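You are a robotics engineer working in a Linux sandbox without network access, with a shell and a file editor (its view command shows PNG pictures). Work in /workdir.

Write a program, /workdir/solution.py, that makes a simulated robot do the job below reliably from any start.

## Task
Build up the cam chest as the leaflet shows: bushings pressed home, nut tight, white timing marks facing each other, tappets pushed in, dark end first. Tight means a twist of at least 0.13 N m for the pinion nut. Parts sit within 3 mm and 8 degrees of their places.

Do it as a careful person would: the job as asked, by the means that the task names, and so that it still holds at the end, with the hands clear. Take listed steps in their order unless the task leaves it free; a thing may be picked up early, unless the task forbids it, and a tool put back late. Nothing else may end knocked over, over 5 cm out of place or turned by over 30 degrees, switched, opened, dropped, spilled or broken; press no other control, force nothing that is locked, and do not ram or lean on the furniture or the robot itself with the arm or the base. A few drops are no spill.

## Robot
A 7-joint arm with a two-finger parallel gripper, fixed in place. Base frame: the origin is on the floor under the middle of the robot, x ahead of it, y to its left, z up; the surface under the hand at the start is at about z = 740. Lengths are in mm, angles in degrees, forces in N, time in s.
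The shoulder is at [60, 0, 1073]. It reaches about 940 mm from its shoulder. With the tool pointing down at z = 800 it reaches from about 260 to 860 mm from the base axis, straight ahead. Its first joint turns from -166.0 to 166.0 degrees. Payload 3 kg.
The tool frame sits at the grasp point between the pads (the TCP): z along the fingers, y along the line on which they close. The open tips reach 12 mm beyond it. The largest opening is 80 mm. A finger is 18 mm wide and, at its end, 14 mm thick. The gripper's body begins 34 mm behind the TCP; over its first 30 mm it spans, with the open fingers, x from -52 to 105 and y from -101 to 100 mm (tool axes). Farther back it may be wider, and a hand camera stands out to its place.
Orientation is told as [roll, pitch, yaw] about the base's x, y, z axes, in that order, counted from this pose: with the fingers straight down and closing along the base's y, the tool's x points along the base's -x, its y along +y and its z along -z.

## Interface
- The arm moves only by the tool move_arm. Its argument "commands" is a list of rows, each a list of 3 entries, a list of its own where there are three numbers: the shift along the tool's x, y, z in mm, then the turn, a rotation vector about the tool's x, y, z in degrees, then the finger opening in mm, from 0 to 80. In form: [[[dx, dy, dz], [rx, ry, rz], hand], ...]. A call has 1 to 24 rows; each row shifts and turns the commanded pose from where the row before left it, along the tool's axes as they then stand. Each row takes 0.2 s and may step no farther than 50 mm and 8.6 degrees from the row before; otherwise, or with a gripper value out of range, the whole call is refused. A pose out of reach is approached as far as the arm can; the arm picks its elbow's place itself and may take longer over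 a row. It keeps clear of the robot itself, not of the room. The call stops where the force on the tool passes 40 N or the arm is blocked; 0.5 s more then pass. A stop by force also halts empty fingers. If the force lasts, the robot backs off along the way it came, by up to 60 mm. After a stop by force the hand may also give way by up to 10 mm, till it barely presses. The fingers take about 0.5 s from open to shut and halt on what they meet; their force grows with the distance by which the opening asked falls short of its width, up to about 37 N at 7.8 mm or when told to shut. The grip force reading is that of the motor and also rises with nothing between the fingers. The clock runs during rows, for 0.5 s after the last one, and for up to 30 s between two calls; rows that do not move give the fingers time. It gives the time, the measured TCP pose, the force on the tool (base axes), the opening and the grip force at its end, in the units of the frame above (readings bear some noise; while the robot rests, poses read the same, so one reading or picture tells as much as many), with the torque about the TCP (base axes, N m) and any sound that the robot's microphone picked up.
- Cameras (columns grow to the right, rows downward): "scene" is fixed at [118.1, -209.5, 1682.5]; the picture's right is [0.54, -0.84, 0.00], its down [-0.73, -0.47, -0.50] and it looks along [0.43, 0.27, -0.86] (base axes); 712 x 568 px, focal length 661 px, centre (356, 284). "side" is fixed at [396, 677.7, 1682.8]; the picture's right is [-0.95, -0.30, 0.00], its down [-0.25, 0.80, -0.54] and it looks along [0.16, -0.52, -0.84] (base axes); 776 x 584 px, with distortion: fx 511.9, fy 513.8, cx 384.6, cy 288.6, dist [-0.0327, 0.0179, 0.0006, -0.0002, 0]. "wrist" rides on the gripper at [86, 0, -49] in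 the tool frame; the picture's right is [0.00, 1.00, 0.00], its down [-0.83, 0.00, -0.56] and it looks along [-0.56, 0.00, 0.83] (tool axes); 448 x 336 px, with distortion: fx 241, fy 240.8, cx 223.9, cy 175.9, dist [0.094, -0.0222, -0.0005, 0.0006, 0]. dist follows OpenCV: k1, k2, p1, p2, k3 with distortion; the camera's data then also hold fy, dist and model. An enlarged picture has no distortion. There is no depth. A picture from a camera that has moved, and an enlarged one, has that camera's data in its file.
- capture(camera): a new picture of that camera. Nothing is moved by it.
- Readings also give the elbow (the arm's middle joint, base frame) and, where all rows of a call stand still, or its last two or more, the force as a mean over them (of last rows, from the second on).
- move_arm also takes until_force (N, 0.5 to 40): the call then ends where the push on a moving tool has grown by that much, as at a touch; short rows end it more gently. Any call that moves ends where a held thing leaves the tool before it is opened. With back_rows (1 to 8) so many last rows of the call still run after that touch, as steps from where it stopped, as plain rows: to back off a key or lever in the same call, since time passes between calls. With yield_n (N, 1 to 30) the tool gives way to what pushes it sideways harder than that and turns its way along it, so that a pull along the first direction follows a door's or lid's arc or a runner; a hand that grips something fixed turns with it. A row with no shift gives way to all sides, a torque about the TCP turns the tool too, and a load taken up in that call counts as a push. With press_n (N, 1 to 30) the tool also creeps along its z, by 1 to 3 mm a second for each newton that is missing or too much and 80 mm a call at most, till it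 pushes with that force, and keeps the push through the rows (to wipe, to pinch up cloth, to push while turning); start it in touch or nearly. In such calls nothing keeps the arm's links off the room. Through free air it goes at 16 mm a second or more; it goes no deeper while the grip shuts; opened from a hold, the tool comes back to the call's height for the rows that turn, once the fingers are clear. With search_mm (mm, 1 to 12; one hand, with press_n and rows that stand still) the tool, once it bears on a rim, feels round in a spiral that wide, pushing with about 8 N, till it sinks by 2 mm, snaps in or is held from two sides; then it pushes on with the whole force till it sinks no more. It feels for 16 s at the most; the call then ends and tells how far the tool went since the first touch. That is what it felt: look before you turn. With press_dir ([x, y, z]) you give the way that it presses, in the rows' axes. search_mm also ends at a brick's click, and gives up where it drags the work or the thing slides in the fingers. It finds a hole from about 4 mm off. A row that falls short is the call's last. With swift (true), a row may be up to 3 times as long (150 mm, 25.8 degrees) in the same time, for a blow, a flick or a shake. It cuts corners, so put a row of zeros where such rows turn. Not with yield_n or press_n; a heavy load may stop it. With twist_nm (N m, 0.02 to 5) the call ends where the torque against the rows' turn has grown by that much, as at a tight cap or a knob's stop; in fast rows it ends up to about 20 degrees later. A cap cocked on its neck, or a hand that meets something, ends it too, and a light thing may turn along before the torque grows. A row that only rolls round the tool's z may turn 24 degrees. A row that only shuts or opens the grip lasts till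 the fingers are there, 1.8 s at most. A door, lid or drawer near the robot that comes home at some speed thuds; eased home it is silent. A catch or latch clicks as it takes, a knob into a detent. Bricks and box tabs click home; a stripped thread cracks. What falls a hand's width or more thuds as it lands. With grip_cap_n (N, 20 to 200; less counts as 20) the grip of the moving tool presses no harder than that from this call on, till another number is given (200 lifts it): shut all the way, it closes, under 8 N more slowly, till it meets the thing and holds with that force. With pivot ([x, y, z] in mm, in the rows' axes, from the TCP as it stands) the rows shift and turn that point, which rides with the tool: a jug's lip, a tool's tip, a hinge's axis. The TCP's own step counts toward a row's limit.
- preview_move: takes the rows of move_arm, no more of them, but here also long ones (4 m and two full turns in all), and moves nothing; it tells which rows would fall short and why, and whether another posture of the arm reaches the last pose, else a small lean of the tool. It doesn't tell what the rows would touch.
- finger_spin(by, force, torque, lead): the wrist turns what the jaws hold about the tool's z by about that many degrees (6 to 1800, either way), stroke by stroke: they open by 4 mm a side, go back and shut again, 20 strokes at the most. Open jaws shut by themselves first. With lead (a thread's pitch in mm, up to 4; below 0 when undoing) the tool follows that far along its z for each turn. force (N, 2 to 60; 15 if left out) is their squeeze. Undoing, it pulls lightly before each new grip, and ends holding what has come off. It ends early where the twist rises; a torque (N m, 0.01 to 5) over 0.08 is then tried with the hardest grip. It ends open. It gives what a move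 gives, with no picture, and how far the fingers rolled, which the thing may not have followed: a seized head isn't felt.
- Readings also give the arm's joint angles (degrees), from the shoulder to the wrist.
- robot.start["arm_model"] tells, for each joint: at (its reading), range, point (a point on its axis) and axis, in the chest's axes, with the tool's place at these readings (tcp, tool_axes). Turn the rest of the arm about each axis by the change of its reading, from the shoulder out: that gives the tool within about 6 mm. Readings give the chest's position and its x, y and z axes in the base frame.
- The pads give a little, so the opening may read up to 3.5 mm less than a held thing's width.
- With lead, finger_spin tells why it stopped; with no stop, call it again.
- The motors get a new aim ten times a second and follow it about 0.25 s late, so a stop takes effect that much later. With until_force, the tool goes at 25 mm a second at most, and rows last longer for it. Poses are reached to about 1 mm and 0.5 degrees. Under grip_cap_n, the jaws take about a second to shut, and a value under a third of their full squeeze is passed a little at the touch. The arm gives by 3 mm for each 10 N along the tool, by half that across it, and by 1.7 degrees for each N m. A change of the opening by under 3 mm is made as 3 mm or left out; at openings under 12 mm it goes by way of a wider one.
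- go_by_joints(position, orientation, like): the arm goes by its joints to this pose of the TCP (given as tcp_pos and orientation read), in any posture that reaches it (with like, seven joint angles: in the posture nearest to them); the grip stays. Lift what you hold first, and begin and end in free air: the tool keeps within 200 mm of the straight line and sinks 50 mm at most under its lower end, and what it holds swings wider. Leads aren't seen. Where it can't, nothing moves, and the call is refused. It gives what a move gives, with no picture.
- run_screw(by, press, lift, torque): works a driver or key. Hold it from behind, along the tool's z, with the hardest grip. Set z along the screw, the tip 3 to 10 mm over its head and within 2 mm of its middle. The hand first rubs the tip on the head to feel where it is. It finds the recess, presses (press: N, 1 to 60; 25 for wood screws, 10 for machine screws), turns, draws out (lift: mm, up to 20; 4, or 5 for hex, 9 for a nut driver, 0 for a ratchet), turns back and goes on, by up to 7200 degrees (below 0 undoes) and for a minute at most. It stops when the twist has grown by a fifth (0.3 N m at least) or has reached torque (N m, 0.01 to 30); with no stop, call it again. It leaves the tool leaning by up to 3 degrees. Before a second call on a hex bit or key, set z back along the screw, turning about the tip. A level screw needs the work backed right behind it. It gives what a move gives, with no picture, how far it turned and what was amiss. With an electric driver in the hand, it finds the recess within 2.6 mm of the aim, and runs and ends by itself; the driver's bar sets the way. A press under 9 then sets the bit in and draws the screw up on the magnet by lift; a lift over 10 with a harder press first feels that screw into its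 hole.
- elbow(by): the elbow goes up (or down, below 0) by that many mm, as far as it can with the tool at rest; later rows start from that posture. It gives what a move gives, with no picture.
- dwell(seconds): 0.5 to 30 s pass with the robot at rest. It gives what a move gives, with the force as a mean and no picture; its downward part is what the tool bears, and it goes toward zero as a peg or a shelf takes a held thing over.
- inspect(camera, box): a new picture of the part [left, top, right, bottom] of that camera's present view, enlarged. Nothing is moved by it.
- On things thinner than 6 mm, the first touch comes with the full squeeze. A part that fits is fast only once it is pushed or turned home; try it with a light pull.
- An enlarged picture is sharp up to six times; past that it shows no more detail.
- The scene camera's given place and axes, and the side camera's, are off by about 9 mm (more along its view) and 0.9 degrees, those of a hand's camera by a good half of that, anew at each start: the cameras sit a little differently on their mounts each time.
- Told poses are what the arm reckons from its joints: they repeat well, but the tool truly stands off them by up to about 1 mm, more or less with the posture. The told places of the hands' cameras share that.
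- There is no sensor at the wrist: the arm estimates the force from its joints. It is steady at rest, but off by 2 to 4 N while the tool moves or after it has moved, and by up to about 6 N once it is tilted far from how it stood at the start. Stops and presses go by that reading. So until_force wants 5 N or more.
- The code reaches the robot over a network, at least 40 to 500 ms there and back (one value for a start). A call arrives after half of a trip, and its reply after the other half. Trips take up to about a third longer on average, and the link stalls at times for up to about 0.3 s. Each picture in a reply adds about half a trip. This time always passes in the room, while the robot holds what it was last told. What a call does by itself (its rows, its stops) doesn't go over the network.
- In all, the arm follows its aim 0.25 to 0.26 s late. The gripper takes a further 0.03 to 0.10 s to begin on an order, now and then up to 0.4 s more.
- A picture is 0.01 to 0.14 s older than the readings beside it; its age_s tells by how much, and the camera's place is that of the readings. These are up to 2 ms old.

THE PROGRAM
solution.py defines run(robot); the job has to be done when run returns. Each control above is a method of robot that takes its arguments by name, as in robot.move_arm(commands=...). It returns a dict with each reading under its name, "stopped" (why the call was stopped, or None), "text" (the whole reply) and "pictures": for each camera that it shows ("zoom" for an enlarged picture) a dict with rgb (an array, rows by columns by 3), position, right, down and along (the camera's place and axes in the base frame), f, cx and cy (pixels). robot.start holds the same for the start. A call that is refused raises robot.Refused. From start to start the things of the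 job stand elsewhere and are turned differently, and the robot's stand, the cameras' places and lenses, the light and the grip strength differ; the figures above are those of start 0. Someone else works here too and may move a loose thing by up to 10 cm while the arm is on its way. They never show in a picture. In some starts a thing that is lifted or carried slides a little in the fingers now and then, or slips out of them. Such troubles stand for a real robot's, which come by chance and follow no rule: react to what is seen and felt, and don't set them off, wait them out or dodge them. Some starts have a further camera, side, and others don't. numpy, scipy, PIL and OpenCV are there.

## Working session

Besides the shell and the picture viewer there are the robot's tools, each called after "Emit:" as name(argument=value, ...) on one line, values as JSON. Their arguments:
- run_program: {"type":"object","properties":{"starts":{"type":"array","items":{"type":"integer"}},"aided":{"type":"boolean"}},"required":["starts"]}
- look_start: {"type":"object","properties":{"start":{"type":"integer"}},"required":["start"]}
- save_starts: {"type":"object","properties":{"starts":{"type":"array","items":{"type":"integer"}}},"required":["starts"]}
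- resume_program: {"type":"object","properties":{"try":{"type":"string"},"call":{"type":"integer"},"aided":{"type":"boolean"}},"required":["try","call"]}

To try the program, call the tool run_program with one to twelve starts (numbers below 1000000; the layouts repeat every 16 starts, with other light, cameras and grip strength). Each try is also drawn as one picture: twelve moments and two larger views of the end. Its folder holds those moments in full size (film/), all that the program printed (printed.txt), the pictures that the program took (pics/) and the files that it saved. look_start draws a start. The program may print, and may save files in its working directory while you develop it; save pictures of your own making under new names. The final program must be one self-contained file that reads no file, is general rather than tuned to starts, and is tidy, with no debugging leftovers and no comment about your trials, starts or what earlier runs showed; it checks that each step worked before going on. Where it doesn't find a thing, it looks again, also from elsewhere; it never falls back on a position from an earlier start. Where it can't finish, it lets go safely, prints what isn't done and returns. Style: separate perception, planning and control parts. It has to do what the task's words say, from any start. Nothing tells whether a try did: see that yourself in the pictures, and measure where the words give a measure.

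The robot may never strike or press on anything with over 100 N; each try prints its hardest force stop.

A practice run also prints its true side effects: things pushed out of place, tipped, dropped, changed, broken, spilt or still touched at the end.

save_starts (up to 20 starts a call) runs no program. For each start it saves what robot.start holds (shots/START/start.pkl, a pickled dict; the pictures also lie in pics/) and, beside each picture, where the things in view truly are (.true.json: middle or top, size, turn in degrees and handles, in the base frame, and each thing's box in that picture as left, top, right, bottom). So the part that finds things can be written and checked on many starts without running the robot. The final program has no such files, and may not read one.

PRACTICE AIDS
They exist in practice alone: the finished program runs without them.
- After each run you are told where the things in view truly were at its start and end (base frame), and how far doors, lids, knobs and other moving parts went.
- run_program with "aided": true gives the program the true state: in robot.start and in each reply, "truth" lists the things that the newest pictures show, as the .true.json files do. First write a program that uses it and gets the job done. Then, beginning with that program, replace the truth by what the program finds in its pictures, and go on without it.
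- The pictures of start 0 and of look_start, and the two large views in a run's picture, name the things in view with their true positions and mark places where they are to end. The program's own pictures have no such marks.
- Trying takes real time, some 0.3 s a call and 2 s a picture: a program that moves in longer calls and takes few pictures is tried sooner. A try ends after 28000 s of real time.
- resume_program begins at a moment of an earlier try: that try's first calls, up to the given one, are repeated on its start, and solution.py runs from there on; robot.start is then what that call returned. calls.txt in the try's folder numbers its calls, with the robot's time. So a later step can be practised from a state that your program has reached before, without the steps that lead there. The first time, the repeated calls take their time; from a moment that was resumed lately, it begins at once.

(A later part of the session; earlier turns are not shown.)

```bash
cd /workdir && cat src/c_perception.py
```

```text
# ======================================================================================
# Perception
# ======================================================================================

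class Mount:
    """How the hand camera truly sits, counted from its told place, and how it renders grey."""

    def __init__(self):
        self.error = Pose()
        self.white = np.float32([1, 0.85, 0.71])


def grain_of(image, strictness=1.0):
    """Each pixel's edge as a complex number: twice the direction across it, and a length from 0 (none) to 1."""
    across, down = (cv2.Sobel(image, cv2.CV_32F, *order, scale=1 / 8) for order in ((1, 0), (0, 1)))

    def total(product):
        return cv2.transform(product, np.ones((1, 3), np.float32))

    xx, yy, xy = total(across * across), total(down * down), total(across * down)
    faint = strictness * (1.5 + 0.02 * np.sqrt(total(image * image)))
    grain = (xx - yy + 2j * xy) / (xx + yy + faint ** 2 + 0.3 * cv2.blur(xx + yy, (5, 5)))
    grain[[0, -1]] = grain[:, [0, -1]] = 0
    return grain.astype(np.complex64)


class View:
    """One undistorted picture of the hand camera."""

    def __init__(self, picture, mount, opening):
        self.rgb = np.asarray(picture["rgb"], np.uint8)
        axes = np.array([picture["right"], picture["down"], picture["along"]], float).T
        self.told = Pose(picture["position"], Rotation.from_matrix(axes).as_matrix())
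        self.mount = mount
        self.f = float(picture["f"])
        self.centre = vec(picture["cx"], picture["cy"]) - 0.5
        self.size = vec(self.rgb.shape[1], self.rgb.shape[0])
        self.tool = self.told @ TOLD_CAMERA.inverse()
        self.fingers = [box.moved(self.tool) for box in finger_boxes(opening)]

    @cached_property
    def smooth(self):
        return cv2.GaussianBlur(self.rgb.astype(np.float32), (0, 0), 0.8)

    @cached_property
    def grain(self):
        return grain_of(self.smooth) * self.clear_of(self.fingers)

    def clear_of(self, solids):
        """A mask of the pixels that show none of these solids."""
        coarse = np.stack(np.meshgrid(*(np.arange(1.5, n, 4) for n in self.size)), -1)
        points = (self.camera.p + 1000 * self.rays(coarse)).reshape(-1, 3)
        hidden = np.any([solid.hides(points, self.camera.p, 1) for solid in solids], 0).reshape(coarse.shape[:2])
        return cv2.resize(hidden.astype(np.float32), self.rgb.shape[1::-1]) == 0

    @property
    def camera(self):
        return self.told @ self.mount.error

    def project(self, points):
        local = self.camera.local(points)
        return self.centre + self.f * local[..., :2] / np.maximum(local[..., 2:], 1.0)

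    def shows(self, pixels, border=3):
        return ((pixels >= border) & (pixels <= self.size - 1 - border)).all(-1)

    def scale(self, point):
        """Pixels per mm at that point."""
        return self.f / max(self.camera.local(point)[2], 1.0)

    def rays(self, pixels):
        flat = (np.asarray(pixels, float) - self.centre) / self.f
        return np.concatenate([flat, np.ones_like(flat[..., :1])], -1) @ self.camera.R.T

    def onto_level(self, pixels, height):
        eye, rays = self.camera.p, self.rays(pixels)
        return eye + rays * (height - eye[2]) / np.minimum(rays[..., 2:], -1e-3)

    def sees(self, point, border=3, screens=()):
        return bool(self.shows(self.project(point), border)
                    and not any(solid.hides(point[None], self.camera.p)[0] for solid in [*self.fingers, *screens]))

    def agreement(self, pixels, normals, shifts):
        """How well the picture's grain follows these edges, for each shift of them: about 0 by chance, 1 at best."""
        stride = vec(1, self.size[0])
        grain = self.grain.take((np.rint(pixels) @ stride).astype(int) + (np.rint(shifts) @ stride).astype(int)[:, None], mode="clip")
        wanted = (normals[:, 0] - 1j * normals[:, 1]) ** 2
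        wanted -= wanted.sum() / max(len(wanted), 1)
        return (grain @ wanted.astype(np.complex64)).real / max(np.abs(wanted).sum(), 30)

    def sample(self, pixels):
        """The colours at an array (rows, columns, 2) of pixels."""
        return cv2.remap(self.smooth, pixels.astype(np.float32), None, cv2.INTER_LINEAR, borderMode=cv2.BORDER_REPLICATE)

    def trace(self, shape, pose, screens=()):
        """The shape's visible edges: their points, their pixels and their normals in the picture."""
        eye = self.camera.p
        edges = unhidden(placed(shape.edges(pose.local(eye)), pose), eye, [*self.fingers, *screens], 0.7)
        pixels = self.project(edges[:, 0])
        along = unit(self.project(edges[:, 0] + 0.05 * edges[:, 1]) - pixels)
        keep = self.shows(pixels)
        return edges[keep, 0], pixels[keep], along[keep, ::-1] * (-1, 1)

    def nearest_edges(self, pixels, normals, reach):
        """Along each normal, the offset of the likeliest edge within about `reach` pixels, and a weight for it."""
        step = 0.5 if reach < 3 else 1.0
        offsets = np.arange(-np.ceil(2.5 * reach + 2), np.ceil(2.5 * reach + 2) + 0.1, step)
        line = pixels[:, None] + offsets[:, None] * normals[:, None]
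        aside = 1.5 * normals[:, None, ::-1] * (-1, 1)
        left, middle, right = self.sample(line - aside), self.sample(line), self.sample(line + aside)
        profile = (left + middle + right) / 3
        across = norm(profile[:, 2:] - profile[:, :-2]) / (2 * step)
        along = norm(right - left)[:, 1:-1] / 3
        faint = 2.0 + 0.025 * norm(profile[:, 1:-1])
        strength = across ** 2 / (across ** 2 + 3 * along ** 2 + faint ** 2)
        peak = (across[:, 1:-1] >= across[:, :-2]) & (across[:, 1:-1] > across[:, 2:])
        weights = peak * strength[:, 1:-1] * np.exp(-0.5 * (offsets[2:-2] / reach) ** 2)
        rows, best = np.arange(len(pixels)), weights.argmax(1)
        a, b, c = (across[rows, best + k] for k in range(3))
        return offsets[best + 2] + 0.5 * step * np.clip((a - c) / np.minimum(a - 2 * b + c, -1e-6), -1, 1), weights[rows, best]

    def misfit(self, shape, pose, reach, screens=()):
        """Edge points, the directions in which the picture would shift them, by how many mm, and weights."""
        points, pixels, normals = self.trace(shape, pose, screens)
        if len(points) == 0:
            return np.zeros((0, 3)), np.zeros((0, 3)), np.zeros(0), np.zeros(0)
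        camera = self.camera
        scales = self.f / camera.local(points)[:, 2]
        offsets, weights = self.nearest_edges(pixels, normals, max(0.9, reach * scales.mean()))
        depthward = -((pixels - self.centre) * normals).sum(1) / self.f
        return points, np.c_[normals, depthward] @ camera.R.T, offsets / scales, weights


def motion_rows(points, directions, about):
    """How far a shift (mm) and a turn (degrees) about a point carry each point along its direction."""
    return np.c_[directions, np.radians(np.cross(points - about, directions))]


def fit_pose(shape, pose, views, reaches, freedom, screens=(), about=None):
    """Moves a shape onto the edges in the views. Freedom: how far it may shift and turn in each axis of the frame `about`.

    Gives the pose and its support: the share of the edges that the pictures bear out, in the direction where it is least.
    """
    middle, size = pose @ shape.middle, norm(shape.lines[:, 0] - shape.middle).max()
    about = about or Pose(middle)
    before = [[solid for solid in screens if solid.hides(middle[None], view.camera.p, size)[0]] for view in views]
    stiffness = np.diag(1 / np.maximum(np.array(freedom, float), 1e-4) ** 2)
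    moved = np.zeros(6)
    for reach in reaches:
        misfits = [view.misfit(shape, pose, reach, solids) for view, solids in zip(views, before)]
        if sum(len(misfit[0]) for misfit in misfits) < 10:
            return pose, 0.0
        points, directions, gaps, weights = map(np.concatenate, zip(*misfits))
        rows = motion_rows(about.local(points), directions @ about.R, moved[:3])
        weighted = rows.T * weights / (3 * reach) ** 2
        step = np.linalg.solve(weighted @ rows + stiffness, weighted @ gaps - stiffness @ moved)
        pose = pose.turned(turn(about.R @ step[3:]), about @ moved[:3]).shifted(about.R @ step[:3])
        moved += step
    shares = np.linalg.solve(directions.T @ directions + np.eye(3), directions.T * weights @ directions + weights.mean() * np.eye(3))
    return pose, float(np.linalg.eigvals(shares).real.min())


def calibrate_roughly(chest, pose, sightings, mount):
    """Makes the chest's poses as spotted in single views agree, by moving the camera's mount."""
    marks = np.array([*chest.patches.values(), *(vec(x, y, chest.WALL_TOP) for x, y in chest.BOSSES)])
    seen = [(view, view.project(spotted @ marks)) for view, spotted in sightings]

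    def unpack(x):
        mount.error = Pose(x[4:7], turn(x[7:]))
        return Pose(pose.p + x[:3], yawed(x[3]) @ pose.R)

    def misses(x):
        points = unpack(x) @ marks
        return np.concatenate([(view.project(points) - pixels).ravel() for view, pixels in seen]
                              + [x / vec(20, 20, 10, 5, 8, 8, 8, 0.7, 0.7, 0.7)])

    return unpack(least_squares(misses, np.zeros(10), loss="soft_l1").x)


def calibrate(chest, pose, views, mount):
    """Fits the chest's pose and the camera's mount together to views from several sides."""
    stiffness = np.diag(1 / vec(20, 20, 5, 1e-3, 1e-3, 5, 8, 8, 8, 1, 1, 1) ** 2)
    support = 0.0
    for reach in (2, 1.5, 1, 1, 0.7, 0.5, 0.4, 0.4):
        rows, gaps, weights = [], [], []
        for view in views:
            points, directions, gap, weight = view.misfit(chest, pose, reach)
            camera = view.camera
            rows.append(np.c_[motion_rows(points, directions, pose.p),
                              -motion_rows(camera.local(points), directions @ camera.R, 0)])
            gaps.append(gap)
            weights.append(weight)
        rows, gaps, weights = np.vstack(rows), np.concatenate(gaps), np.concatenate(weights)
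        weighted = rows.T * weights / (3 * reach) ** 2
        step = np.linalg.solve(weighted @ rows + stiffness, weighted @ gaps)
        pose = pose.turned(turn(step[3:6]), pose.p).shifted(step[:3])
        mount.error = mount.error @ Pose(step[6:9], turn(step[9:]))
        support = float(weights.mean())
    return pose, support


PAINTS = ("red", "yellow", "green", "blue")
COLOURS = {
    "red": ((-16, 16), (0.4, 1)), "yellow": ((38, 64), (0.45, 1)), "green": ((80, 165), (0.22, 1)), "blue": ((195, 255), (0.3, 1)),
    "bronze": ((15, 41), (0.42, 1)), "brass": ((39, 70), (0.3, 1)), "steel": ((0, 360), (0, 0.42)),
}


def colour_mask(rgb, name):
    """Where an image has that colour's range of hue and saturation."""
    hue, saturation, value = cv2.split(cv2.cvtColor(np.asarray(rgb, np.float32) / 255, cv2.COLOR_RGB2HSV))
    (low, high), (palest, deepest) = COLOURS[name]
    return ((hue - low) % 360 <= high - low) & (saturation >= palest) & (saturation <= deepest) & (value > 0.06)


def colour_spots(view, name, height, smallest, largest):
    """Where spots of that colour and area (in square mm) would lie at that height."""
    _, _, stats, middles = cv2.connectedComponentsWithStats(colour_mask(view.smooth / view.mount.white, name).astype(np.uint8))
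    spots = view.onto_level(middles[1:], height)
    return [spot for spot, area in zip(spots, stats[1:, cv2.CC_STAT_AREA])
            if smallest < area / view.scale(spot) ** 2 < largest]


def spot_chest(chest, view, bench):
    """The chest's rough pose from the pattern of its four coloured patches, or None."""
    spots = {name: colour_spots(view, name, bench + chest.BLOCK_TOP, 40, 450) for name in PAINTS}
    best, best_count = None, 2.2
    for first, second in itertools.combinations(PAINTS, 2):
        span = chest.patches[second] - chest.patches[first]
        for a, b in itertools.product(spots[first], spots[second]):
            if abs(norm(b - a) / norm(span) - 1) < 0.12:
                R = yawed(heading(b - a) - heading(span))
                pose = Pose((a + b) / 2 - R @ (chest.patches[first] + span / 2), R)
                count = sum(np.exp(-(norm(np.array(spots[name]) - pose @ patch).min() / 14) ** 2)
                            for name, patch in chest.patches.items() if spots[name])
                if count > best_count:
                    best, best_count = pose, count
    if best is None:
        return None
    pose, support = fit_pose(chest, best, [view], (5, 4, 3, 2, 1.5, 1, 1), (20, 20, 20, 0, 0, 5))
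    return pose if support > 0.28 else None


def guess_chest(overview, bench):
    """A first guess at the chest: on the bench where the fixed camera looks."""
    eye, gaze = np.array(overview["position"]), np.array(overview["along"])
    place = eye + gaze * (bench - eye[2]) / gaze[2]
    return Thing(Chest(), Pose(place, yawed(heading(place))))


def grain_map(views, frame, low, high, height, cell):
    """The views' mean grain on a level plane: columns run along the frame's x, rows along its y."""
    size = tuple(np.ceil((np.array(high) - low) / cell).astype(int).tolist())
    total, count = np.zeros(size[::-1], np.complex64), np.full(size[::-1], 0.5, np.float32)
    for view in views:
        camera = view.camera
        plane = np.c_[cell * camera.R.T @ frame.R[:, :2], camera.local(frame @ vec(*low, height))]
        to_picture = np.r_[view.f * plane[:2] + np.outer(view.centre, plane[2]), plane[2:]]
        flags = cv2.INTER_LINEAR | cv2.WARP_INVERSE_MAP
        seen = cv2.erode(cv2.warpPerspective(view.clear_of(view.fingers).astype(np.uint8), to_picture, size, flags=flags), None)
        left, top, width, depth = cv2.boundingRect(seen)
        if min(width, depth) > 5:
            part = np.s_[top:top + depth, left:left + width]
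            total[part] += seen[part] * grain_of(cv2.warpPerspective(view.smooth, to_picture, size, flags=flags)[part])
            count += seen
    return total / count


def find_fixture(fixture, views, frame, low, high, yaws, taken=()):
    """A fixture where it is likeliest between two corners of a frame on the bench, away from those taken."""
    cell, reach = 2.0, int(norm(fixture.outlines[0][:, 0, :2]).max() / 2) + 2
    grains = [grain_map(views, frame, low, high, outline[0, 0, 2], cell) for outline in fixture.outlines]
    grain = cv2.copyMakeBorder(np.dstack(grains).view(np.float32), *[reach] * 4, cv2.BORDER_CONSTANT)
    best = best_yaw = 0
    for yaw in yaws:
        stencil = np.zeros((2 * reach + 1, 2 * reach + 1, len(grains)), np.complex64)
        for layer, outline in enumerate(fixture.outlines):
            points, tangents = placed(outline, Pose(R=yawed(yaw))).transpose(1, 2, 0)
            columns, rows = np.rint(points[:2] / cell).astype(int) + reach
            np.add.at(stencil, (rows, columns, layer), (tangents[1] - 1j * tangents[0]) ** 2 / len(outline))
        score = cv2.matchTemplate(grain, stencil.view(np.float32), cv2.TM_CCORR)
        best, best_yaw = np.maximum(score, best), np.where(score > best, yaw, best_yaw)
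    poses = [frame @ Pose((*(low + cell * pixel), 0), yawed(best_yaw[pixel[1], pixel[0]] + flip))
             for pixel in peaks(best, 12, 0.05) for flip in (0, 180)]
    poses = [pose for pose in poses if all(other.solids[0].distance(pose.p) > 15 for other in taken)]

    def best_fit(starts):
        fits = []
        for pose in starts:
            near = [view for view in views if view.shows(view.project(pose @ fixture.lines[::10, 0])).mean() > 0.2]
            fits.append(Thing(fixture, *fit_pose(fixture, pose, near, (3, 2, 1, 1), (8, 8, 0, 0, 0, 3))))
        return max(fits, key=lambda fit: fit.support)

    rough = best_fit(poses[:6] or [frame]).pose
    return best_fit([rough @ Pose((x, y, 0)) for x, y in itertools.product((0, -8, 8), repeat=2)])


def peaks(score, spacing, least):
    """The pixels with the highest scores, best first, no two nearer than the spacing."""
    score, found = score.astype(np.float32), []
    while (best := cv2.minMaxLoc(score))[1] > least:
        found.append(best[3])
        cv2.circle(score, best[3], int(spacing), least - 1, -1)
    return np.array(found, int).reshape(-1, 2)


def busy_spots(view, height, known):
    """Pixels round which edges of all directions gather, as at a small part, away from the known solids."""
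    scale = view.scale(view.onto_level(view.size / 2, height))
    clear = view.clear_of([*known, *view.fingers])
    grain = grain_of(view.smooth, 2.0)
    grain *= np.abs(grain) * clear
    real, imaginary, size = cv2.split(cv2.GaussianBlur(np.dstack([grain.real, grain.imag, np.abs(grain)]), (0, 0), 7 * scale))
    busy = size - np.hypot(real, imaginary)
    return peaks(busy * (busy > 0.85 * ndimage.maximum_filter(busy, int(9 * scale))), 16 * scale, 0.045)


def spin_by_marks(kind, pose, views, screens=()):
    """Turns a gear about its axis till its white marks lie where the views show them."""
    angles = np.arange(360.0)
    spots = (np.array(kind.mark_radii)[:, None, None] * level(angles) + (kind.face[1] + 0.3) * EZ).reshape(-1, 3)
    total, count = np.zeros(360), np.full(360, 0.5)
    for view in views:
        eye, pixels = view.camera.p, view.project(pose @ spots).reshape(-1, 360, 2)
        hidden = np.any([solid.hides(pose @ spots, eye) for solid in [*Thing(kind, pose).solids, *view.fingers, *screens]], 0)
        seen = (view.shows(pixels) & ~hidden.reshape(-1, 360)).all(0)
        pale = np.log((view.sample(pixels) / view.mount.white).min(-1) + 8)
        contrast = pale - np.maximum(np.roll(pale, 14, 1), np.roll(pale, -14, 1))
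        total += seen * np.sort(contrast, 0)[:3].mean(0).clip(0)
        count += seen
    white = ndimage.gaussian_filter1d(total / count, 3, mode="wrap")
    score = sum(np.interp(angles + mark, angles, white, period=360) for mark in kind.marks)
    return pose @ Pose(R=yawed(angles[score.argmax()]))


def fit_part(kind, pose, views, screens=(), freedom=(4, 4, 4, 15, 15, 15), about=None):
    """A part at its exact pose, from a rough one."""
    pose, _ = fit_pose(kind, pose, views, (2.5, 2, 1.5, 1.5, 1, 1), freedom, screens, about)
    if kind.marks and pose.axis[2] > -0.1:
        pose = spin_by_marks(kind, pose, views, screens)
    return Thing(kind, *fit_pose(kind, pose, views, (1.5, 1, 0.7, 0.5, 0.4, 0.4), freedom, screens, about))


def sight_in_hand(kind, hold, contact, view, screens):
    """A held part's pose in the tool's frame, as a view shows it. It may have slid along the pads or turned between them.

    One view tells little of the distance along its line of sight, so a slide that way counts only where it is plain.
    """
    pads = view.tool @ Pose(hold @ contact)

    def fit(ahead, deeper, pitch, slide=4.0):
        start = hold.turned(turn(pitch * EY), hold @ contact).shifted(vec(ahead, 0, deeper))
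        return fit_pose(kind, view.tool @ start, [view], (2.5, 2, 1.5, 1, 1, 0.7, 0.5, 0.4), (slide, 0.15, 3, 0.5, 6, 2), screens, pads)

    steady = fit(0, 0, 0, slide=0.3)
    fits = [fit(0, deeper, pitch) for deeper in (0, -4, 4) for pitch in (0, -10, 10)]
    if max(support for _, support in fits) < Finder.SURE:
        fits += [fit(*start) for start in itertools.product((-7, 0, 7), (-9, -3, 3, 9), range(-45, 46, 15))]
    slid = max(fits, key=lambda found: found[1])
    pose, support = slid if slid[1] > steady[1] and norm(slid[0].p - steady[0].p) > 2.5 else steady
    return view.tool.inverse() @ pose if support > Finder.PRESENT else hold


def rest_axes(kind, tilt):
    """The ways that a part may be turned when it rests with this tilt."""
    if tilt % 180 == 0:
        return [turn(tilt * EY) @ yawed(spin) for spin in kind.spins]
    return [yawed(yaw) @ turn(tilt * EY) @ yawed(30) for yaw in range(0, 180 if kind.reversible else 360, 12)]


def hunch_at(kind, tilt, view, pixel, bench, reach=12):
    """The resting pose near that pixel that agrees best with one view, and its score."""
    best = (-1.0, None)
    anchor = kind.face[1] * EZ if kind.colour in PAINTS else kind.middle
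    for R in rest_axes(kind, tilt):
        height = bench - kind.lowest(R) + (R @ anchor)[2]
        spot = view.onto_level(pixel, height)
        _, pixels, normals = view.trace(kind, Pose(spot - R @ anchor, R))
        steps = np.arange(-int(reach * view.scale(spot)), int(reach * view.scale(spot)) + 1)
        shifts = np.stack(np.meshgrid(steps, steps), -1).reshape(-1, 2)
        every = 1 + len(pixels) // 90
        scores = view.agreement(pixels[::every], normals[::every], shifts)
        if scores.max() > best[0]:
            best = (scores.max(), Pose(view.onto_level(pixel + shifts[scores.argmax()], height) - R @ anchor, R))
    return best


def sweep(kind, pose, view, views, screens):
    """Slides a pose found in one view along its line of sight till the other views agree best with it."""
    middle = pose @ kind.middle
    sight = view.camera.p - middle
    lifts = np.arange(-6.0, 46.0)[:, None] * sight / sight[2]
    scores, count = np.zeros(len(lifts)), 0.5
    for other in views:
        if norm(other.told.p - view.told.p) > 20 and other.sees(middle, 8, screens):
            _, pixels, normals = other.trace(kind, pose)
            scores += other.agreement(pixels, normals, other.project(middle + lifts) - other.project(middle))
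            count += 1
    best = (scores - 0.002 * np.abs(lifts[:, 2])).argmax()
    return scores[best] / count, pose.shifted(lifts[best])


def has_its_colour(kind, pose, views):
    """Whether the part's face has the right colour in half of the views. Tipped metal mirrors the bench and always passes."""
    if kind.colour not in PAINTS and pose.axis[2] < 0.7:
        return True
    votes = []
    for view in views:
        spots = unhidden(ring((kind.face[1] + 0.1) * EZ, kind.face[0]), pose.local(view.camera.p), kind.solids)
        pixels = view.project(unhidden(placed(spots, pose), view.camera.p, view.fingers)[:, 0])
        if view.shows(pixels).sum() > 5:
            colour = np.median(view.sample(pixels[view.shows(pixels)][None]), 1, keepdims=True)
            votes += [colour_mask(colour / view.mount.white, kind.colour).item()] * bool(colour.max() < 250)
    return 2 * sum(votes) >= len(votes)


def balance_white(chest, pose, views, mount):
    """Takes the bare metal between the chest's coloured patches as grey."""
    spots = pose @ np.array([seat @ vec(-48.3, y, chest.BLOCK_TOP) for seat in chest.SEATS.values() for y in (-14, 14)])
    colours = np.vstack([view.sample(view.project(spots)[None])[0][[view.sees(spot) for spot in spots]] for view in views])
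    mount.white = np.median(colours / colours.max(1, keepdims=True).clip(1), 0)


class Scene:
    """What is known to be on the bench."""

    LOW, HIGH = (-280, -520), (330, 530)

    def __init__(self, chest):
        self.chest, self.fixtures, self.loose, self.fitted = chest, [], [], []

    @property
    def bench(self):
        return self.chest.pose.p[2]

    def missing(self, kind):
        return NEEDED[kind] - sum(part.kind is kind for part in self.loose + self.fitted)

    def loose_ones(self, kind):
        return [part for part in self.loose if part.kind is kind]

    def forget(self, part):
        self.loose.remove(min(self.loose, key=lambda known: norm(known.middle - part.middle)))

    def parts_solids(self, but=()):
        return [solid for part in self.loose + self.fitted if part not in but for solid in part.solids]

    def solids(self, but=()):
        return [solid for thing in (self.chest, *self.fixtures) for solid in thing.solids] + self.parts_solids(but)

    def at_rest(self, part):
        """A fitted pose made square to the bench if it nearly is, and kept out of it."""
        pose, tilt = part.pose, angle_between(part.pose.axis, EZ)
        if abs(wrap(tilt, 90)) < 5:
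            square = yawed(heading(pose.axis)) @ turn((tilt - wrap(tilt, 90)) * EY) @ EZ
            pose = pose.turned(swing(pose.axis, square), pose @ (part.kind.face[1] * EZ))
        return Thing(part.kind, pose.raised(max(0, self.bench - pose.p[2] - part.kind.lowest(pose.R))), part.support)

    def screens(self):
        """The large solids that may hide a part."""
        return ([solid.moved(self.chest.pose) for solid in self.chest.kind.screens]
                + [thing.solids[0] for thing in self.fixtures if thing.kind is LEAFLET])

    def refit(self, part, views):
        """A part at the pose that fresh views give it."""
        return self.at_rest(fit_part(part.kind, part.pose, views, self.screens() + self.parts_solids(), (3, 3, 0.5, 2, 2, 6)))

    def still_there(self, part, view):
        """False where the view shows that a part has left its place."""
        seen = self.refit(part, [view])
        return (seen.support > Finder.PRESENT and norm(seen.middle - part.middle) < 4
                or not view.sees(part.middle, screens=self.screens() + self.parts_solids()))

    def is_home(self, part, views):
        """Whether the views show a part all the way in its place, and turned rightly if it has marks."""
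        kind, home, screens = part.kind, part.pose, self.screens() + self.parts_solids()
        seen = max((fit_part(kind, home @ Pose(out * EZ, yawed(spin)), views, screens, (0.2, 0.2, 3, 0.5, 0.5, 6), home)
                    for out in (0, 4, 8) for spin in kind.spins), key=lambda fit: fit.support)
        return (seen.support > Finder.PRESENT and norm(seen.pose.p - home.p) < 2.5
                and (not kind.marks or norm(turn_of(home.R.T @ seen.pose.R)) < 7))

    def find_fixtures(self, views):
        """Finds the leaflet and the trays, and the parts that lie in the trays' slots."""
        frame = self.chest.pose
        self.fixtures = [find_fixture(LEAFLET, views, frame, (120, -350), (350, 350), np.arange(-30, 30, 0.7))]
        for fixture in TRAYS:
            self.fixtures.append(find_fixture(fixture, views, frame, self.LOW, self.HIGH, range(0, 180, 3), self.fixtures))
            for pose in [self.fixtures[-1].pose @ slot for slot in fixture.slots]:
                part = fit_part(fixture.load, pose, [view for view in views if view.sees(pose.p)], freedom=(3, 3, 2, 3, 3, 3))
                if part.support > Finder.PRESENT:
                    self.loose.append(self.at_rest(part))


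class Finder:
    """Looks in a set of views for the parts that a scene is missing."""

    SURE, PRESENT, DOUBTFUL = 0.41, 0.33, 0.2

    def __init__(self, scene, views):
        self.scene, self.views, self.screens = scene, views, scene.screens()
        self.spots = {view: busy_spots(view, scene.bench + 10, self.screens) for view in views}
        self.pass_over(scene.parts_solids())

    def pass_over(self, solids):
        """Drops the busy spots that these solids account for."""
        for view, solid in itertools.product(self.views, solids):
            pixels = self.spots[view]
            self.spots[view] = pixels[~solid.hides(view.onto_level(pixels, self.scene.bench), view.camera.p, 7)]

    def leads(self, kind, tilt):
        if kind.colour in PAINTS and tilt < 90:
            return [(view, view.project(spot)) for view in self.views
                    for spot in colour_spots(view, kind.colour, self.scene.bench + 45, 150, 1800) if view.sees(spot, 0, self.screens)]
        return [(view, pixel) for view, pixels in self.spots.items() for pixel in pixels]

    def candidates(self, kind, tilt):
        """Parts of that kind that seem to rest with about that tilt, best supported first."""
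        hunches = [(*hunch_at(kind, tilt, view, pixel, self.scene.bench), view) for view, pixel in self.leads(kind, tilt)]
        swept = [(score, *sweep(kind, pose, view, self.views, self.screens))
                 for score, pose, view in sorted(hunches, key=lambda hunch: -hunch[0])[:60]]
        parts, screens = [], self.screens + self.scene.parts_solids()
        for _, _, pose in sorted(swept, key=lambda hunch: -hunch[0] - 1.5 * hunch[1]):
            middle = pose @ kind.middle
            earlier = [part.support for part in parts if norm(part.middle - middle) < 10]
            if len(parts) < 12 and len(earlier) < 3 and max(earlier, default=0) < 0.48:
                near = [view for view in self.views if view.sees(middle, 5, self.screens)]
                parts.append(fit_part(kind, pose, near, screens))
                parts[-1].support *= 1 if has_its_colour(kind, parts[-1].pose, near) else 0.5
        return sorted(parts, key=lambda part: -part.support)

    def is_new(self, part):
        return all(solid.distance(part.middle) > 2 for solid in self.scene.parts_solids())

    def take_stock(self):
        """Adds the missing parts that the views show beyond doubt to the scene, and gives the doubtful ones."""
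        doubtful = []
        for rank, kind in itertools.product(range(4), NEEDED):
            if rank < len(kind.tilts) and self.scene.missing(kind):
                for part in self.candidates(kind, kind.tilts[rank]):
                    if part.support > self.SURE and self.scene.missing(kind) and self.is_new(part):
                        self.scene.loose.append(self.scene.at_rest(part))
                        self.pass_over(part.solids)
                    elif part.support > self.DOUBTFUL:
                        doubtful.append(part)
        return sorted(filter(self.is_new, doubtful), key=lambda part: -part.support)
```

```bash
cd /workdir && cat src/d_planning.py
```

```text
# ======================================================================================
# Planning
# ======================================================================================

@dataclass(frozen=True)
class Grip:
    """How a sort of part is taken: across its axis at some height on it, or else by its two ends.

    Bites: how far the tips may reach past that point, best first. Leans: the angles between hand and axis with which it
    can be fitted. Sides: the headings that it offers, if not all. Slack: the tilt from which it rights itself when put down.
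    Pinch: the opening with which it is lifted off a rest that is nearly as wide as itself.
    """

    height: float
    width: float
    bites: tuple
    leans: tuple = (0,)
    sides: tuple = ()
    slack: float = 0.0
    play: float = 8.0
    pinch: float = 0.0
    endwise: bool = False

    @property
    def opening(self):
        return self.width + self.play

    @property
    def point(self):
        return self.height * EZ

    def tool_on(self, part, side, lean, bite):
        """The tool's pose for this grip. A leaning hand takes a low part with its lower corner."""
        R = part.pose.R @ yawed(side) @ turn(lean * (EX if self.endwise else EY)) @ DOWN
        is_low = (part.pose.R @ self.point)[2] - part.kind.lowest(part.pose.R) < 8
        return Pose(part.pose @ self.point - R @ (-np.clip(10 * R[2, 0], -5, 5) * is_low, 0, FINGER_TIP - bite), R)

    def clamped(self, hold):
        """A part's pose in the tool's frame once the pads have centred it and squared it up."""
        contact, squared = hold @ self.point, unit(hold.axis * ((0, 1, 0) if self.endwise else (1, 0, 1)))
        return hold.turned(swing(hold.axis, squared), contact).shifted(-contact * EY)


GRIPS = {
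    BUSHING: [Grip(15.6, 24.8, (9, 6, 4, 2.5, 0.5), slack=26), Grip(10, 19.5, (6, 2), slack=15, endwise=True)],
    WORM: [Grip(23, 25, (6, 4), slack=15), Grip(15.5, 30.5, (6, 2), slack=15, endwise=True)],
    PINION: [Grip(5, 30.5, (3.3, 2, 0.7), sides=tuple(80 + np.arange(22) * 180 / 11), slack=20)],
    NUT: [Grip(5.5, 16.6, (3.7, 2.5, 1), sides=tuple(range(0, 360, 15)), slack=20)],
    SHIM: [Grip(1.5, 26, (2.2, 0.7), sides=tuple(range(0, 360, 10)), slack=10, play=6, pinch=25.8)],
    TAPPET: [Grip(37.5, 18.5, (9.7, 8), leans=(90, -90))],
    **dict.fromkeys(GEARS.values(), [Grip(63, 15.5, (9.5, 7, 5), leans=(0, 20, -20, 30, -30, 40, -40))]),
}


@dataclass
class Move:
    """Take a part with the tool at some pose, and let go of it at the target: in its place, or on the bench with some tilt."""

    part: Thing
    grip: Grip
    tool: Pose
    target: Pose = None
    tilt: float = None

    @property
    def hold(self):
        return self.tool.inverse() @ self.part.pose

    @property
    def final(self):
        return self.tilt is None


def backed_off(tool):
    """The pose from which the fingers go in over a part."""
    return tool.shifted(-28 * tool.axis)


def cheapest(options):
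    """The possible ones of some (cost, option) pairs, cheapest first."""
    return sorted((option for option in options if option[0] < np.inf), key=lambda option: option[0])


class Obstacles:
    """Boxes and tubes, stacked for measuring many distances at once."""

    def __init__(self, solids):
        frames, self.halves, self.radii = zip(*(solid.as_prism() for solid in solids))
        self.places, self.axes = np.array([f.p for f in frames]), np.array([f.R for f in frames])
        self.halves, self.radii = np.array(self.halves), np.array(self.radii)

    def distances(self, points, chosen=slice(None)):
        """An array (solids, points)."""
        over = (np.abs((points - self.places[chosen, None]) @ self.axes[chosen]) - self.halves[chosen, None]).clip(0)
        return np.hypot((np.hypot(over[..., 0], over[..., 1]) - self.radii[chosen, None]).clip(0), over[..., 2])

    def gaps(self, points, within=40):
        """The gaps between a cloud of points and the solids near it."""
        middle = points.mean(0, keepdims=True)
        near = self.distances(middle)[:, 0] < norm(points - middle).max() + within
        return self.distances(points, near).min(1)


@cache
def finger_points(opening):
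    return np.vstack([box.skin(4) for box in finger_boxes(opening)])


BODY_POINTS = np.vstack([box.skin(spacing) for box, spacing in zip(HAND_BODY, (8, 16, 10, 14, 11))])


def eye_at(eye, yaw, pitch):
    """The tool's pose that puts the hand camera at that place."""
    R = yawed(yaw) @ turn(pitch * EY) @ DOWN
    return Pose(eye - R @ TOLD_CAMERA.p, R)


def looking_at(point, distance, yaw, pitch):
    pose = eye_at(point, yaw, pitch)
    return pose.shifted(-distance * pose.R @ TOLD_CAMERA.axis)


class Planner:
    """Chooses holds, places to put things down and routes that keep the hand and the arm clear of the scene."""

    HOVER = 200

    def __init__(self, kinematics, scene):
        self.kinematics, self.scene = kinematics, scene

    def hover(self, tool):
        """The pose over that one from which a held part clears all that is on the bench."""
        return tool.raised(max(0, self.scene.bench + self.HOVER - tool.p[2]))

    def bearing(self, place):
        return heading(place - self.kinematics.shoulder)

    def lookouts(self):
        """High poses from which to look for the chest, beginning where it is thought to be."""
        first = self.bearing(self.scene.chest.pose.p)
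        middle = vec(*self.kinematics.shoulder[:2], self.scene.bench + 380)
        return [eye_at(middle + out * level(first + aside), first + aside, 12)
                for out in (400, 330) for aside in (0, -35, 35, -70, 70, -105, 105)]

    def chest_stations(self):
        chest = self.scene.chest.pose
        return [looking_at(chest @ vec(10, 0, 60), distance, chest.yaw + yaw, pitch)
                for yaw, pitch, distance in ((0, 30, 300), (-80, 0, 240), (0, 0, 200), (90, 0, 240), (170, 0, 220), (160, 28, 300))]

    def survey_stations(self):
        """Poses that show the whole bench. For its far half the hand turns so that the camera is outermost."""
        chest, stations = self.scene.chest.pose, []
        for far, places in ((True, (0, 170, 320, 460)), (False, (490, 340, 170, 0, -170, -340, -490)), (True, (-460, -320, -170))):
            for eye in chest @ [(90 if far else -130, y, 340) for y in places]:
                bearing = self.bearing(eye)
                eye -= level(bearing) * max(0, norm((eye - self.kinematics.shoulder)[:2]) - (800 if far else 560))
                stations.append(eye_at(eye, bearing + 180, 30) if far else eye_at(eye, (bearing + chest.yaw) / 2, 24))
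        return stations

    def stations_round(self, place, distance):
        """Poses with a clear view of a place, each from a side as unlike the earlier ones as can be."""
        obstacles, screens = Obstacles(self.scene.solids()), self.scene.screens()
        stations = [looking_at(place, distance + more, self.bearing(place) + yaw, pitch)
                    for yaw in range(-90, 200, 30) for pitch, more in ((0, 30), (15, 0), (34, 0), (55, 30))]
        stations = [station for _, station in cheapest((self.cost(station, 80, obstacles), station) for station in stations)
                    if not any(solid.hides(place[None], station @ TOLD_CAMERA.p)[0] for solid in screens)]
        sights = []
        while stations:
            station = max(stations, key=lambda s: min([45] + [angle_between(s.R @ TOLD_CAMERA.axis, sight) for sight in sights]))
            stations.remove(station)
            sights.append(station.R @ TOLD_CAMERA.axis)
            yield station

    def arm_gap(self, joints, obstacles):
        """The least room round the hand's neck, the wrist and the forearm."""
        tool, points, _ = self.kinematics.forward(joints)
        balls = np.vstack([tool @ np.outer((-130, -170, -215), EZ), np.linspace(points[4], points[3], 5)])
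        room = np.minimum(obstacles.distances(balls).min(0), balls[:, 2] - self.scene.bench)
        return (room - (50, 52, 65, 95, 90, 80, 80, 90)).min()

    def cost(self, tool, opening, obstacles):
        """How awkward a pose of the hand is: infinite where it would touch something or is out of reach."""
        if tool.axis[2] > -0.4 or self.kinematics.is_too_far(tool):
            return np.inf
        fingers, body = tool @ finger_points(opening), tool @ BODY_POINTS
        if fingers[:, 2].min() < self.scene.bench + 0.7 or body[:, 2].min() < self.scene.bench + 6:
            return np.inf
        finger_gaps = obstacles.gaps(fingers) - 1
        if (finger_gaps < 0).any() or ((body_gaps := obstacles.gaps(body) - 6) < 0).any():
            return np.inf
        joints = self.kinematics.solve(tool)
        margin = self.kinematics.margin(joints) - 3
        if margin < 0 or (arm_gap := self.arm_gap(joints, obstacles)) < 0:
            return np.inf
        margin = min(margin, self.kinematics.margin(self.kinematics.solve(self.hover(tool), joints)) - 3)
        tight = np.exp(-np.r_[finger_gaps / 3, body_gaps / 8, arm_gap / 20, margin / 10]).sum()
        return tight + angle_between(tool.axis, -EZ) / 30 if margin > 0 else np.inf

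    def pick_cost(self, move, obstacles):
        """Like `cost`, but the way in and the shutting fingers have to be clear too."""
        grip, tool = move.grip, move.tool
        cost = self.cost(tool, grip.opening, obstacles)
        if cost == np.inf or (obstacles.gaps(tool @ finger_points(grip.width)) < 0.2).any():
            return np.inf
        own, hand = Obstacles(move.part.solids), tool @ np.vstack([finger_points(grip.opening), BODY_POINTS])
        if any(own.distances(hand - back * tool.axis).min() < 1.2 for back in (0, 6, 14)):
            return np.inf
        return cost + 0.2 * self.cost(backed_off(tool), grip.opening, obstacles)

    def picks(self, part, grip, leans, obstacles, every_side=False):
        """The costs and ways to pick a part up with these leans, best first."""
        found = []
        for lean in leans:
            sides = [side for side in grip.sides or heading(part.pose.R[2]) + np.arange(0, 360, 10)
                     if grip.tool_on(part, side, lean, 0).axis[2] < -0.4]
            for rank, bite in enumerate(grip.bites):
                moves = [Move(part, grip, grip.tool_on(part, side, lean, bite)) for side in sides]
                options = cheapest((self.pick_cost(move, obstacles) + 1.5 * rank + abs(lean) / 60, move) for move in moves)
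                found += options if every_side else options[:1]
        return cheapest(found)

    def best_goal(self, step, hold, grip, obstacles):
        """The goal of a step that a part in this hold is best brought to, or None."""
        options = cheapest((self.cost(goal.shifted(goal.axis) @ hold.inverse(), grip.opening, obstacles), goal) for goal in step.goals)
        return options[0][1] if options else None

    def free_spots(self, obstacles, count=3):
        """Roomy places on the bench that are easy to reach."""
        spots = self.scene.chest.pose @ np.array(list(itertools.product(range(-190, 151, 20), range(-330, 431, 20), [0])))
        reach = norm((spots - self.kinematics.shoulder)[:, :2])
        worth = obstacles.distances(spots + 10 * EZ).min(0).clip(0, 110) - 0.3 * (np.abs(reach - 500) - 70).clip(0)
        found = []
        for _ in range(count):
            found.append(spots[worth.argmax()])
            worth[norm(spots - found[-1]) < 90] = -np.inf
        return found

    def put_downs(self, move, tilt, spots, obstacles):
        """The costs and ways to end a move on one of the spots, so that the part settles with that tilt."""
        kind, grip, hold = move.part.kind, move.grip, move.hold
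        pitches = sorted(range(-60, 61), key=abs)
        misses = [abs(angle_between(turn(pitch * EY) @ DOWN @ hold.axis, EZ) - tilt) for pitch in pitches]
        options = {next(((pitch, miss) for pitch, miss in zip(pitches, misses) if miss <= 0.6 + share * grip.slack), None)
                   for share in (0, 0.4, 0.7, 1)} - {None}
        found = []
        for (pitch, miss), spot, yaw in itertools.product(options, spots, range(0, 360, 30)):
            R = yawed(yaw) @ turn(pitch * EY) @ DOWN @ hold.R
            target = Pose(spot - R @ kind.middle * (1, 1, 0) + (0.5 - kind.lowest(R)) * EZ, R)
            found.append((self.cost(target @ hold.inverse(), grip.opening, obstacles) + miss / 12, replace(move, target=target, tilt=tilt)))
        return cheapest(found)

    def fitting(self, part, step, obstacles):
        """A move that takes a part straight to its place in a step, or None."""
        grip = GRIPS[part.kind][0]
        for lean in grip.leans if step else ():
            for _, move in self.picks(part.ways_round()[0], grip, [lean], obstacles, every_side=len(step.spins) == 1):
                if goal := self.best_goal(step, move.hold, grip, obstacles):
                    return replace(move, target=goal)
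        return None

    def next_move(self, part, step=None, ignored=None):
        """The next move on a part's way to its place in a step, or without a step to a free spot. None if there is none."""
        kind, obstacles = part.kind, Obstacles(self.scene.solids(but=(part, ignored)))
        spots = self.free_spots(obstacles)

        @cache
        def all_picks(thing, grip):
            leans = (90, -90) if grip.endwise else range(-180, 180, 5)
            return cheapest(pick for way in thing.ways_round() for pick in self.picks(way, grip, leans, obstacles))

        def shifts(thing, grip, tilt):
            options = ([(cost + more, shift) for more, shift in self.put_downs(move, tilt, spots, obstacles)]
                       for cost, move in all_picks(thing, grip))
            return [move for _, move in cheapest(sum(itertools.islice(filter(None, options), 5), []))]

        def standing_up(thing):
            return next(iter(shifts(thing, GRIPS[kind][0], kind.tilts[0])), None)

        def laying_down(thing):
            for move in (move for grip in GRIPS[kind] for move in shifts(thing, grip, kind.tilts[:2][-1])[:8]):
                laid = Thing(kind, settled(kind, move.target, move.tilt))
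                if self.fitting(laid, step, obstacles) or standing_up(laid):
                    return move
            return None

        topples = GRIPS[kind][0].slack == 0 and part.pose.axis[2] < 0.9
        first, second = (laying_down, standing_up) if topples else (standing_up, laying_down)
        return self.fitting(part, step, obstacles) or first(part) or second(part)

    def moves(self, step):
        """Moves for a step, or None for each that is impossible: straight ones, then by way of the bench, then of neighbours."""
        parts = sorted(self.scene.loose_ones(step.kind), key=lambda part: norm(part.middle - self.kinematics.shoulder))
        yield from (self.fitting(part, step, Obstacles(self.scene.solids(but=[part]))) for part in parts)
        yield from (self.next_move(part, step) for part in parts)
        for part in parts:
            for other in sorted(self.scene.loose, key=lambda other: norm(other.middle - part.middle))[1:4]:
                if norm(other.middle - part.middle) < 170 and self.next_move(part, step, ignored=other):
                    yield self.next_move(other)

    def plan(self, step):
        return next(filter(None, self.moves(step)), None)

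    def is_clear(self, start, end, opening, load, obstacles):
        """Whether the joints can go straight from one posture to another."""
        for joints in np.linspace(start, end, 2 + int(np.abs(end - start).max() / 5))[1:]:
            hand = self.kinematics.forward(joints)[0] @ np.vstack([finger_points(opening)[::3], BODY_POINTS[::3], *load])
            if (obstacles.gaps(hand) < 12).any() or hand[:, 2].min() < self.scene.bench + 60 or self.arm_gap(joints, obstacles) < 0:
                return False
        return True

    def route(self, joints, goal, opening, load=()):
        """Poses with their postures by way of which the arm gets to a goal, or None."""
        obstacles = Obstacles(self.scene.solids())

        def drawn_in(pose):
            out = (pose.p - self.kinematics.shoulder) * (1, 1, 0)
            place = pose.p - out + unit(out) * np.clip(norm(out), 400, 500)
            return Pose((*place[:2], self.scene.bench + 330), swing(pose.axis, -EZ) @ pose.R)

        here = self.kinematics.forward(joints)[0]
        for stops in ([], [drawn_in(goal)], [drawn_in(here)], [drawn_in(here), drawn_in(goal)],
                      [here.raised(150), drawn_in(goal)], [drawn_in(here), goal.raised(150)]):
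            postures = [joints] + [self.kinematics.solve(pose) for pose in (*stops, goal)]
            if (all(self.kinematics.margin(posture) > 1 for posture in postures[1:])
                    and all(self.is_clear(a, b, opening, load, obstacles) for a, b in itertools.pairwise(postures))):
                return list(zip((*stops, goal), postures[1:]))
        return None


def settled(kind, pose, tilt):
    """Where a part that is let go of just over the bench comes to rest with that tilt."""
    R = swing(pose.axis, yawed(heading(pose.axis)) @ turn(tilt * EY) @ EZ) @ pose.R
    return Pose(pose.p, R).raised(kind.lowest(pose.R) - 0.5 - kind.lowest(R))


@dataclass
class Step:
    """One part to be fitted: its home, how far it slides into it, and how far short of home it is let go of."""

    name: str
    kind: Kind
    home: Pose
    stroke: float
    short: float = 0.0
    spins: tuple = tuple(range(0, 360, 10))

    @property
    def goals(self):
        return [self.home @ Pose(self.short * EZ, yawed(spin)) for spin in self.spins]

    def mouth(self, goal):
        """The pose just outside the part's place from which it slides to a goal."""
        return goal.shifted((self.stroke - self.short + 3) * goal.axis)


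def leaflet_steps(chest):
    """The job in the leaflet's order, for a chest at that pose."""
    def over(place, height):
        return chest @ Pose(place + height * EZ)

    seats, shaft = Chest.SEATS, Chest.SHAFT
    guide = Pose((-12.5, 0, Chest.GUIDE_HEIGHT), turn(-90 * EY))
    return [*(Step(f"{name} bushing", BUSHING, over(seat.p, 28.6), 11.4, short=0.8) for name, seat in seats.items()),
            Step("worm", WORM, over(shaft, 40), 55),
            Step("pinion", PINION, over(shaft, 71), 24, spins=(0,)),
            Step("nut", NUT, over(shaft, 81), 14, short=8.5),
            *(Step(gear.name, gear, over(seats[name].p, 31.4), 17.2, spins=(0,)) for name, gear in GEARS.items()),
            *(Step(f"{name} shim", SHIM, over(seat.p, 81.5), 22, short=4) for name, seat in seats.items()),
            *(Step(f"{name} tappet", TAPPET, chest @ seat @ guide, 48, short=23) for name, seat in seats.items())]


NUT_LEAD, NUT_TORQUE = 1.25, 0.2
NUDGES = [Pose(aside * level(way), yawed(spin)) for aside, way, spin in (
    (0, 0, 0), (0, 0, 4), (0, 0, -4), (0.8, 0, 0), (0.8, 180, 0), (0.8, 90, 2), (0.8, 270, -2), (0, 0, 8), (0, 0, -8),
    *((1.6, way, 0) for way in range(30, 360, 60)))]
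```

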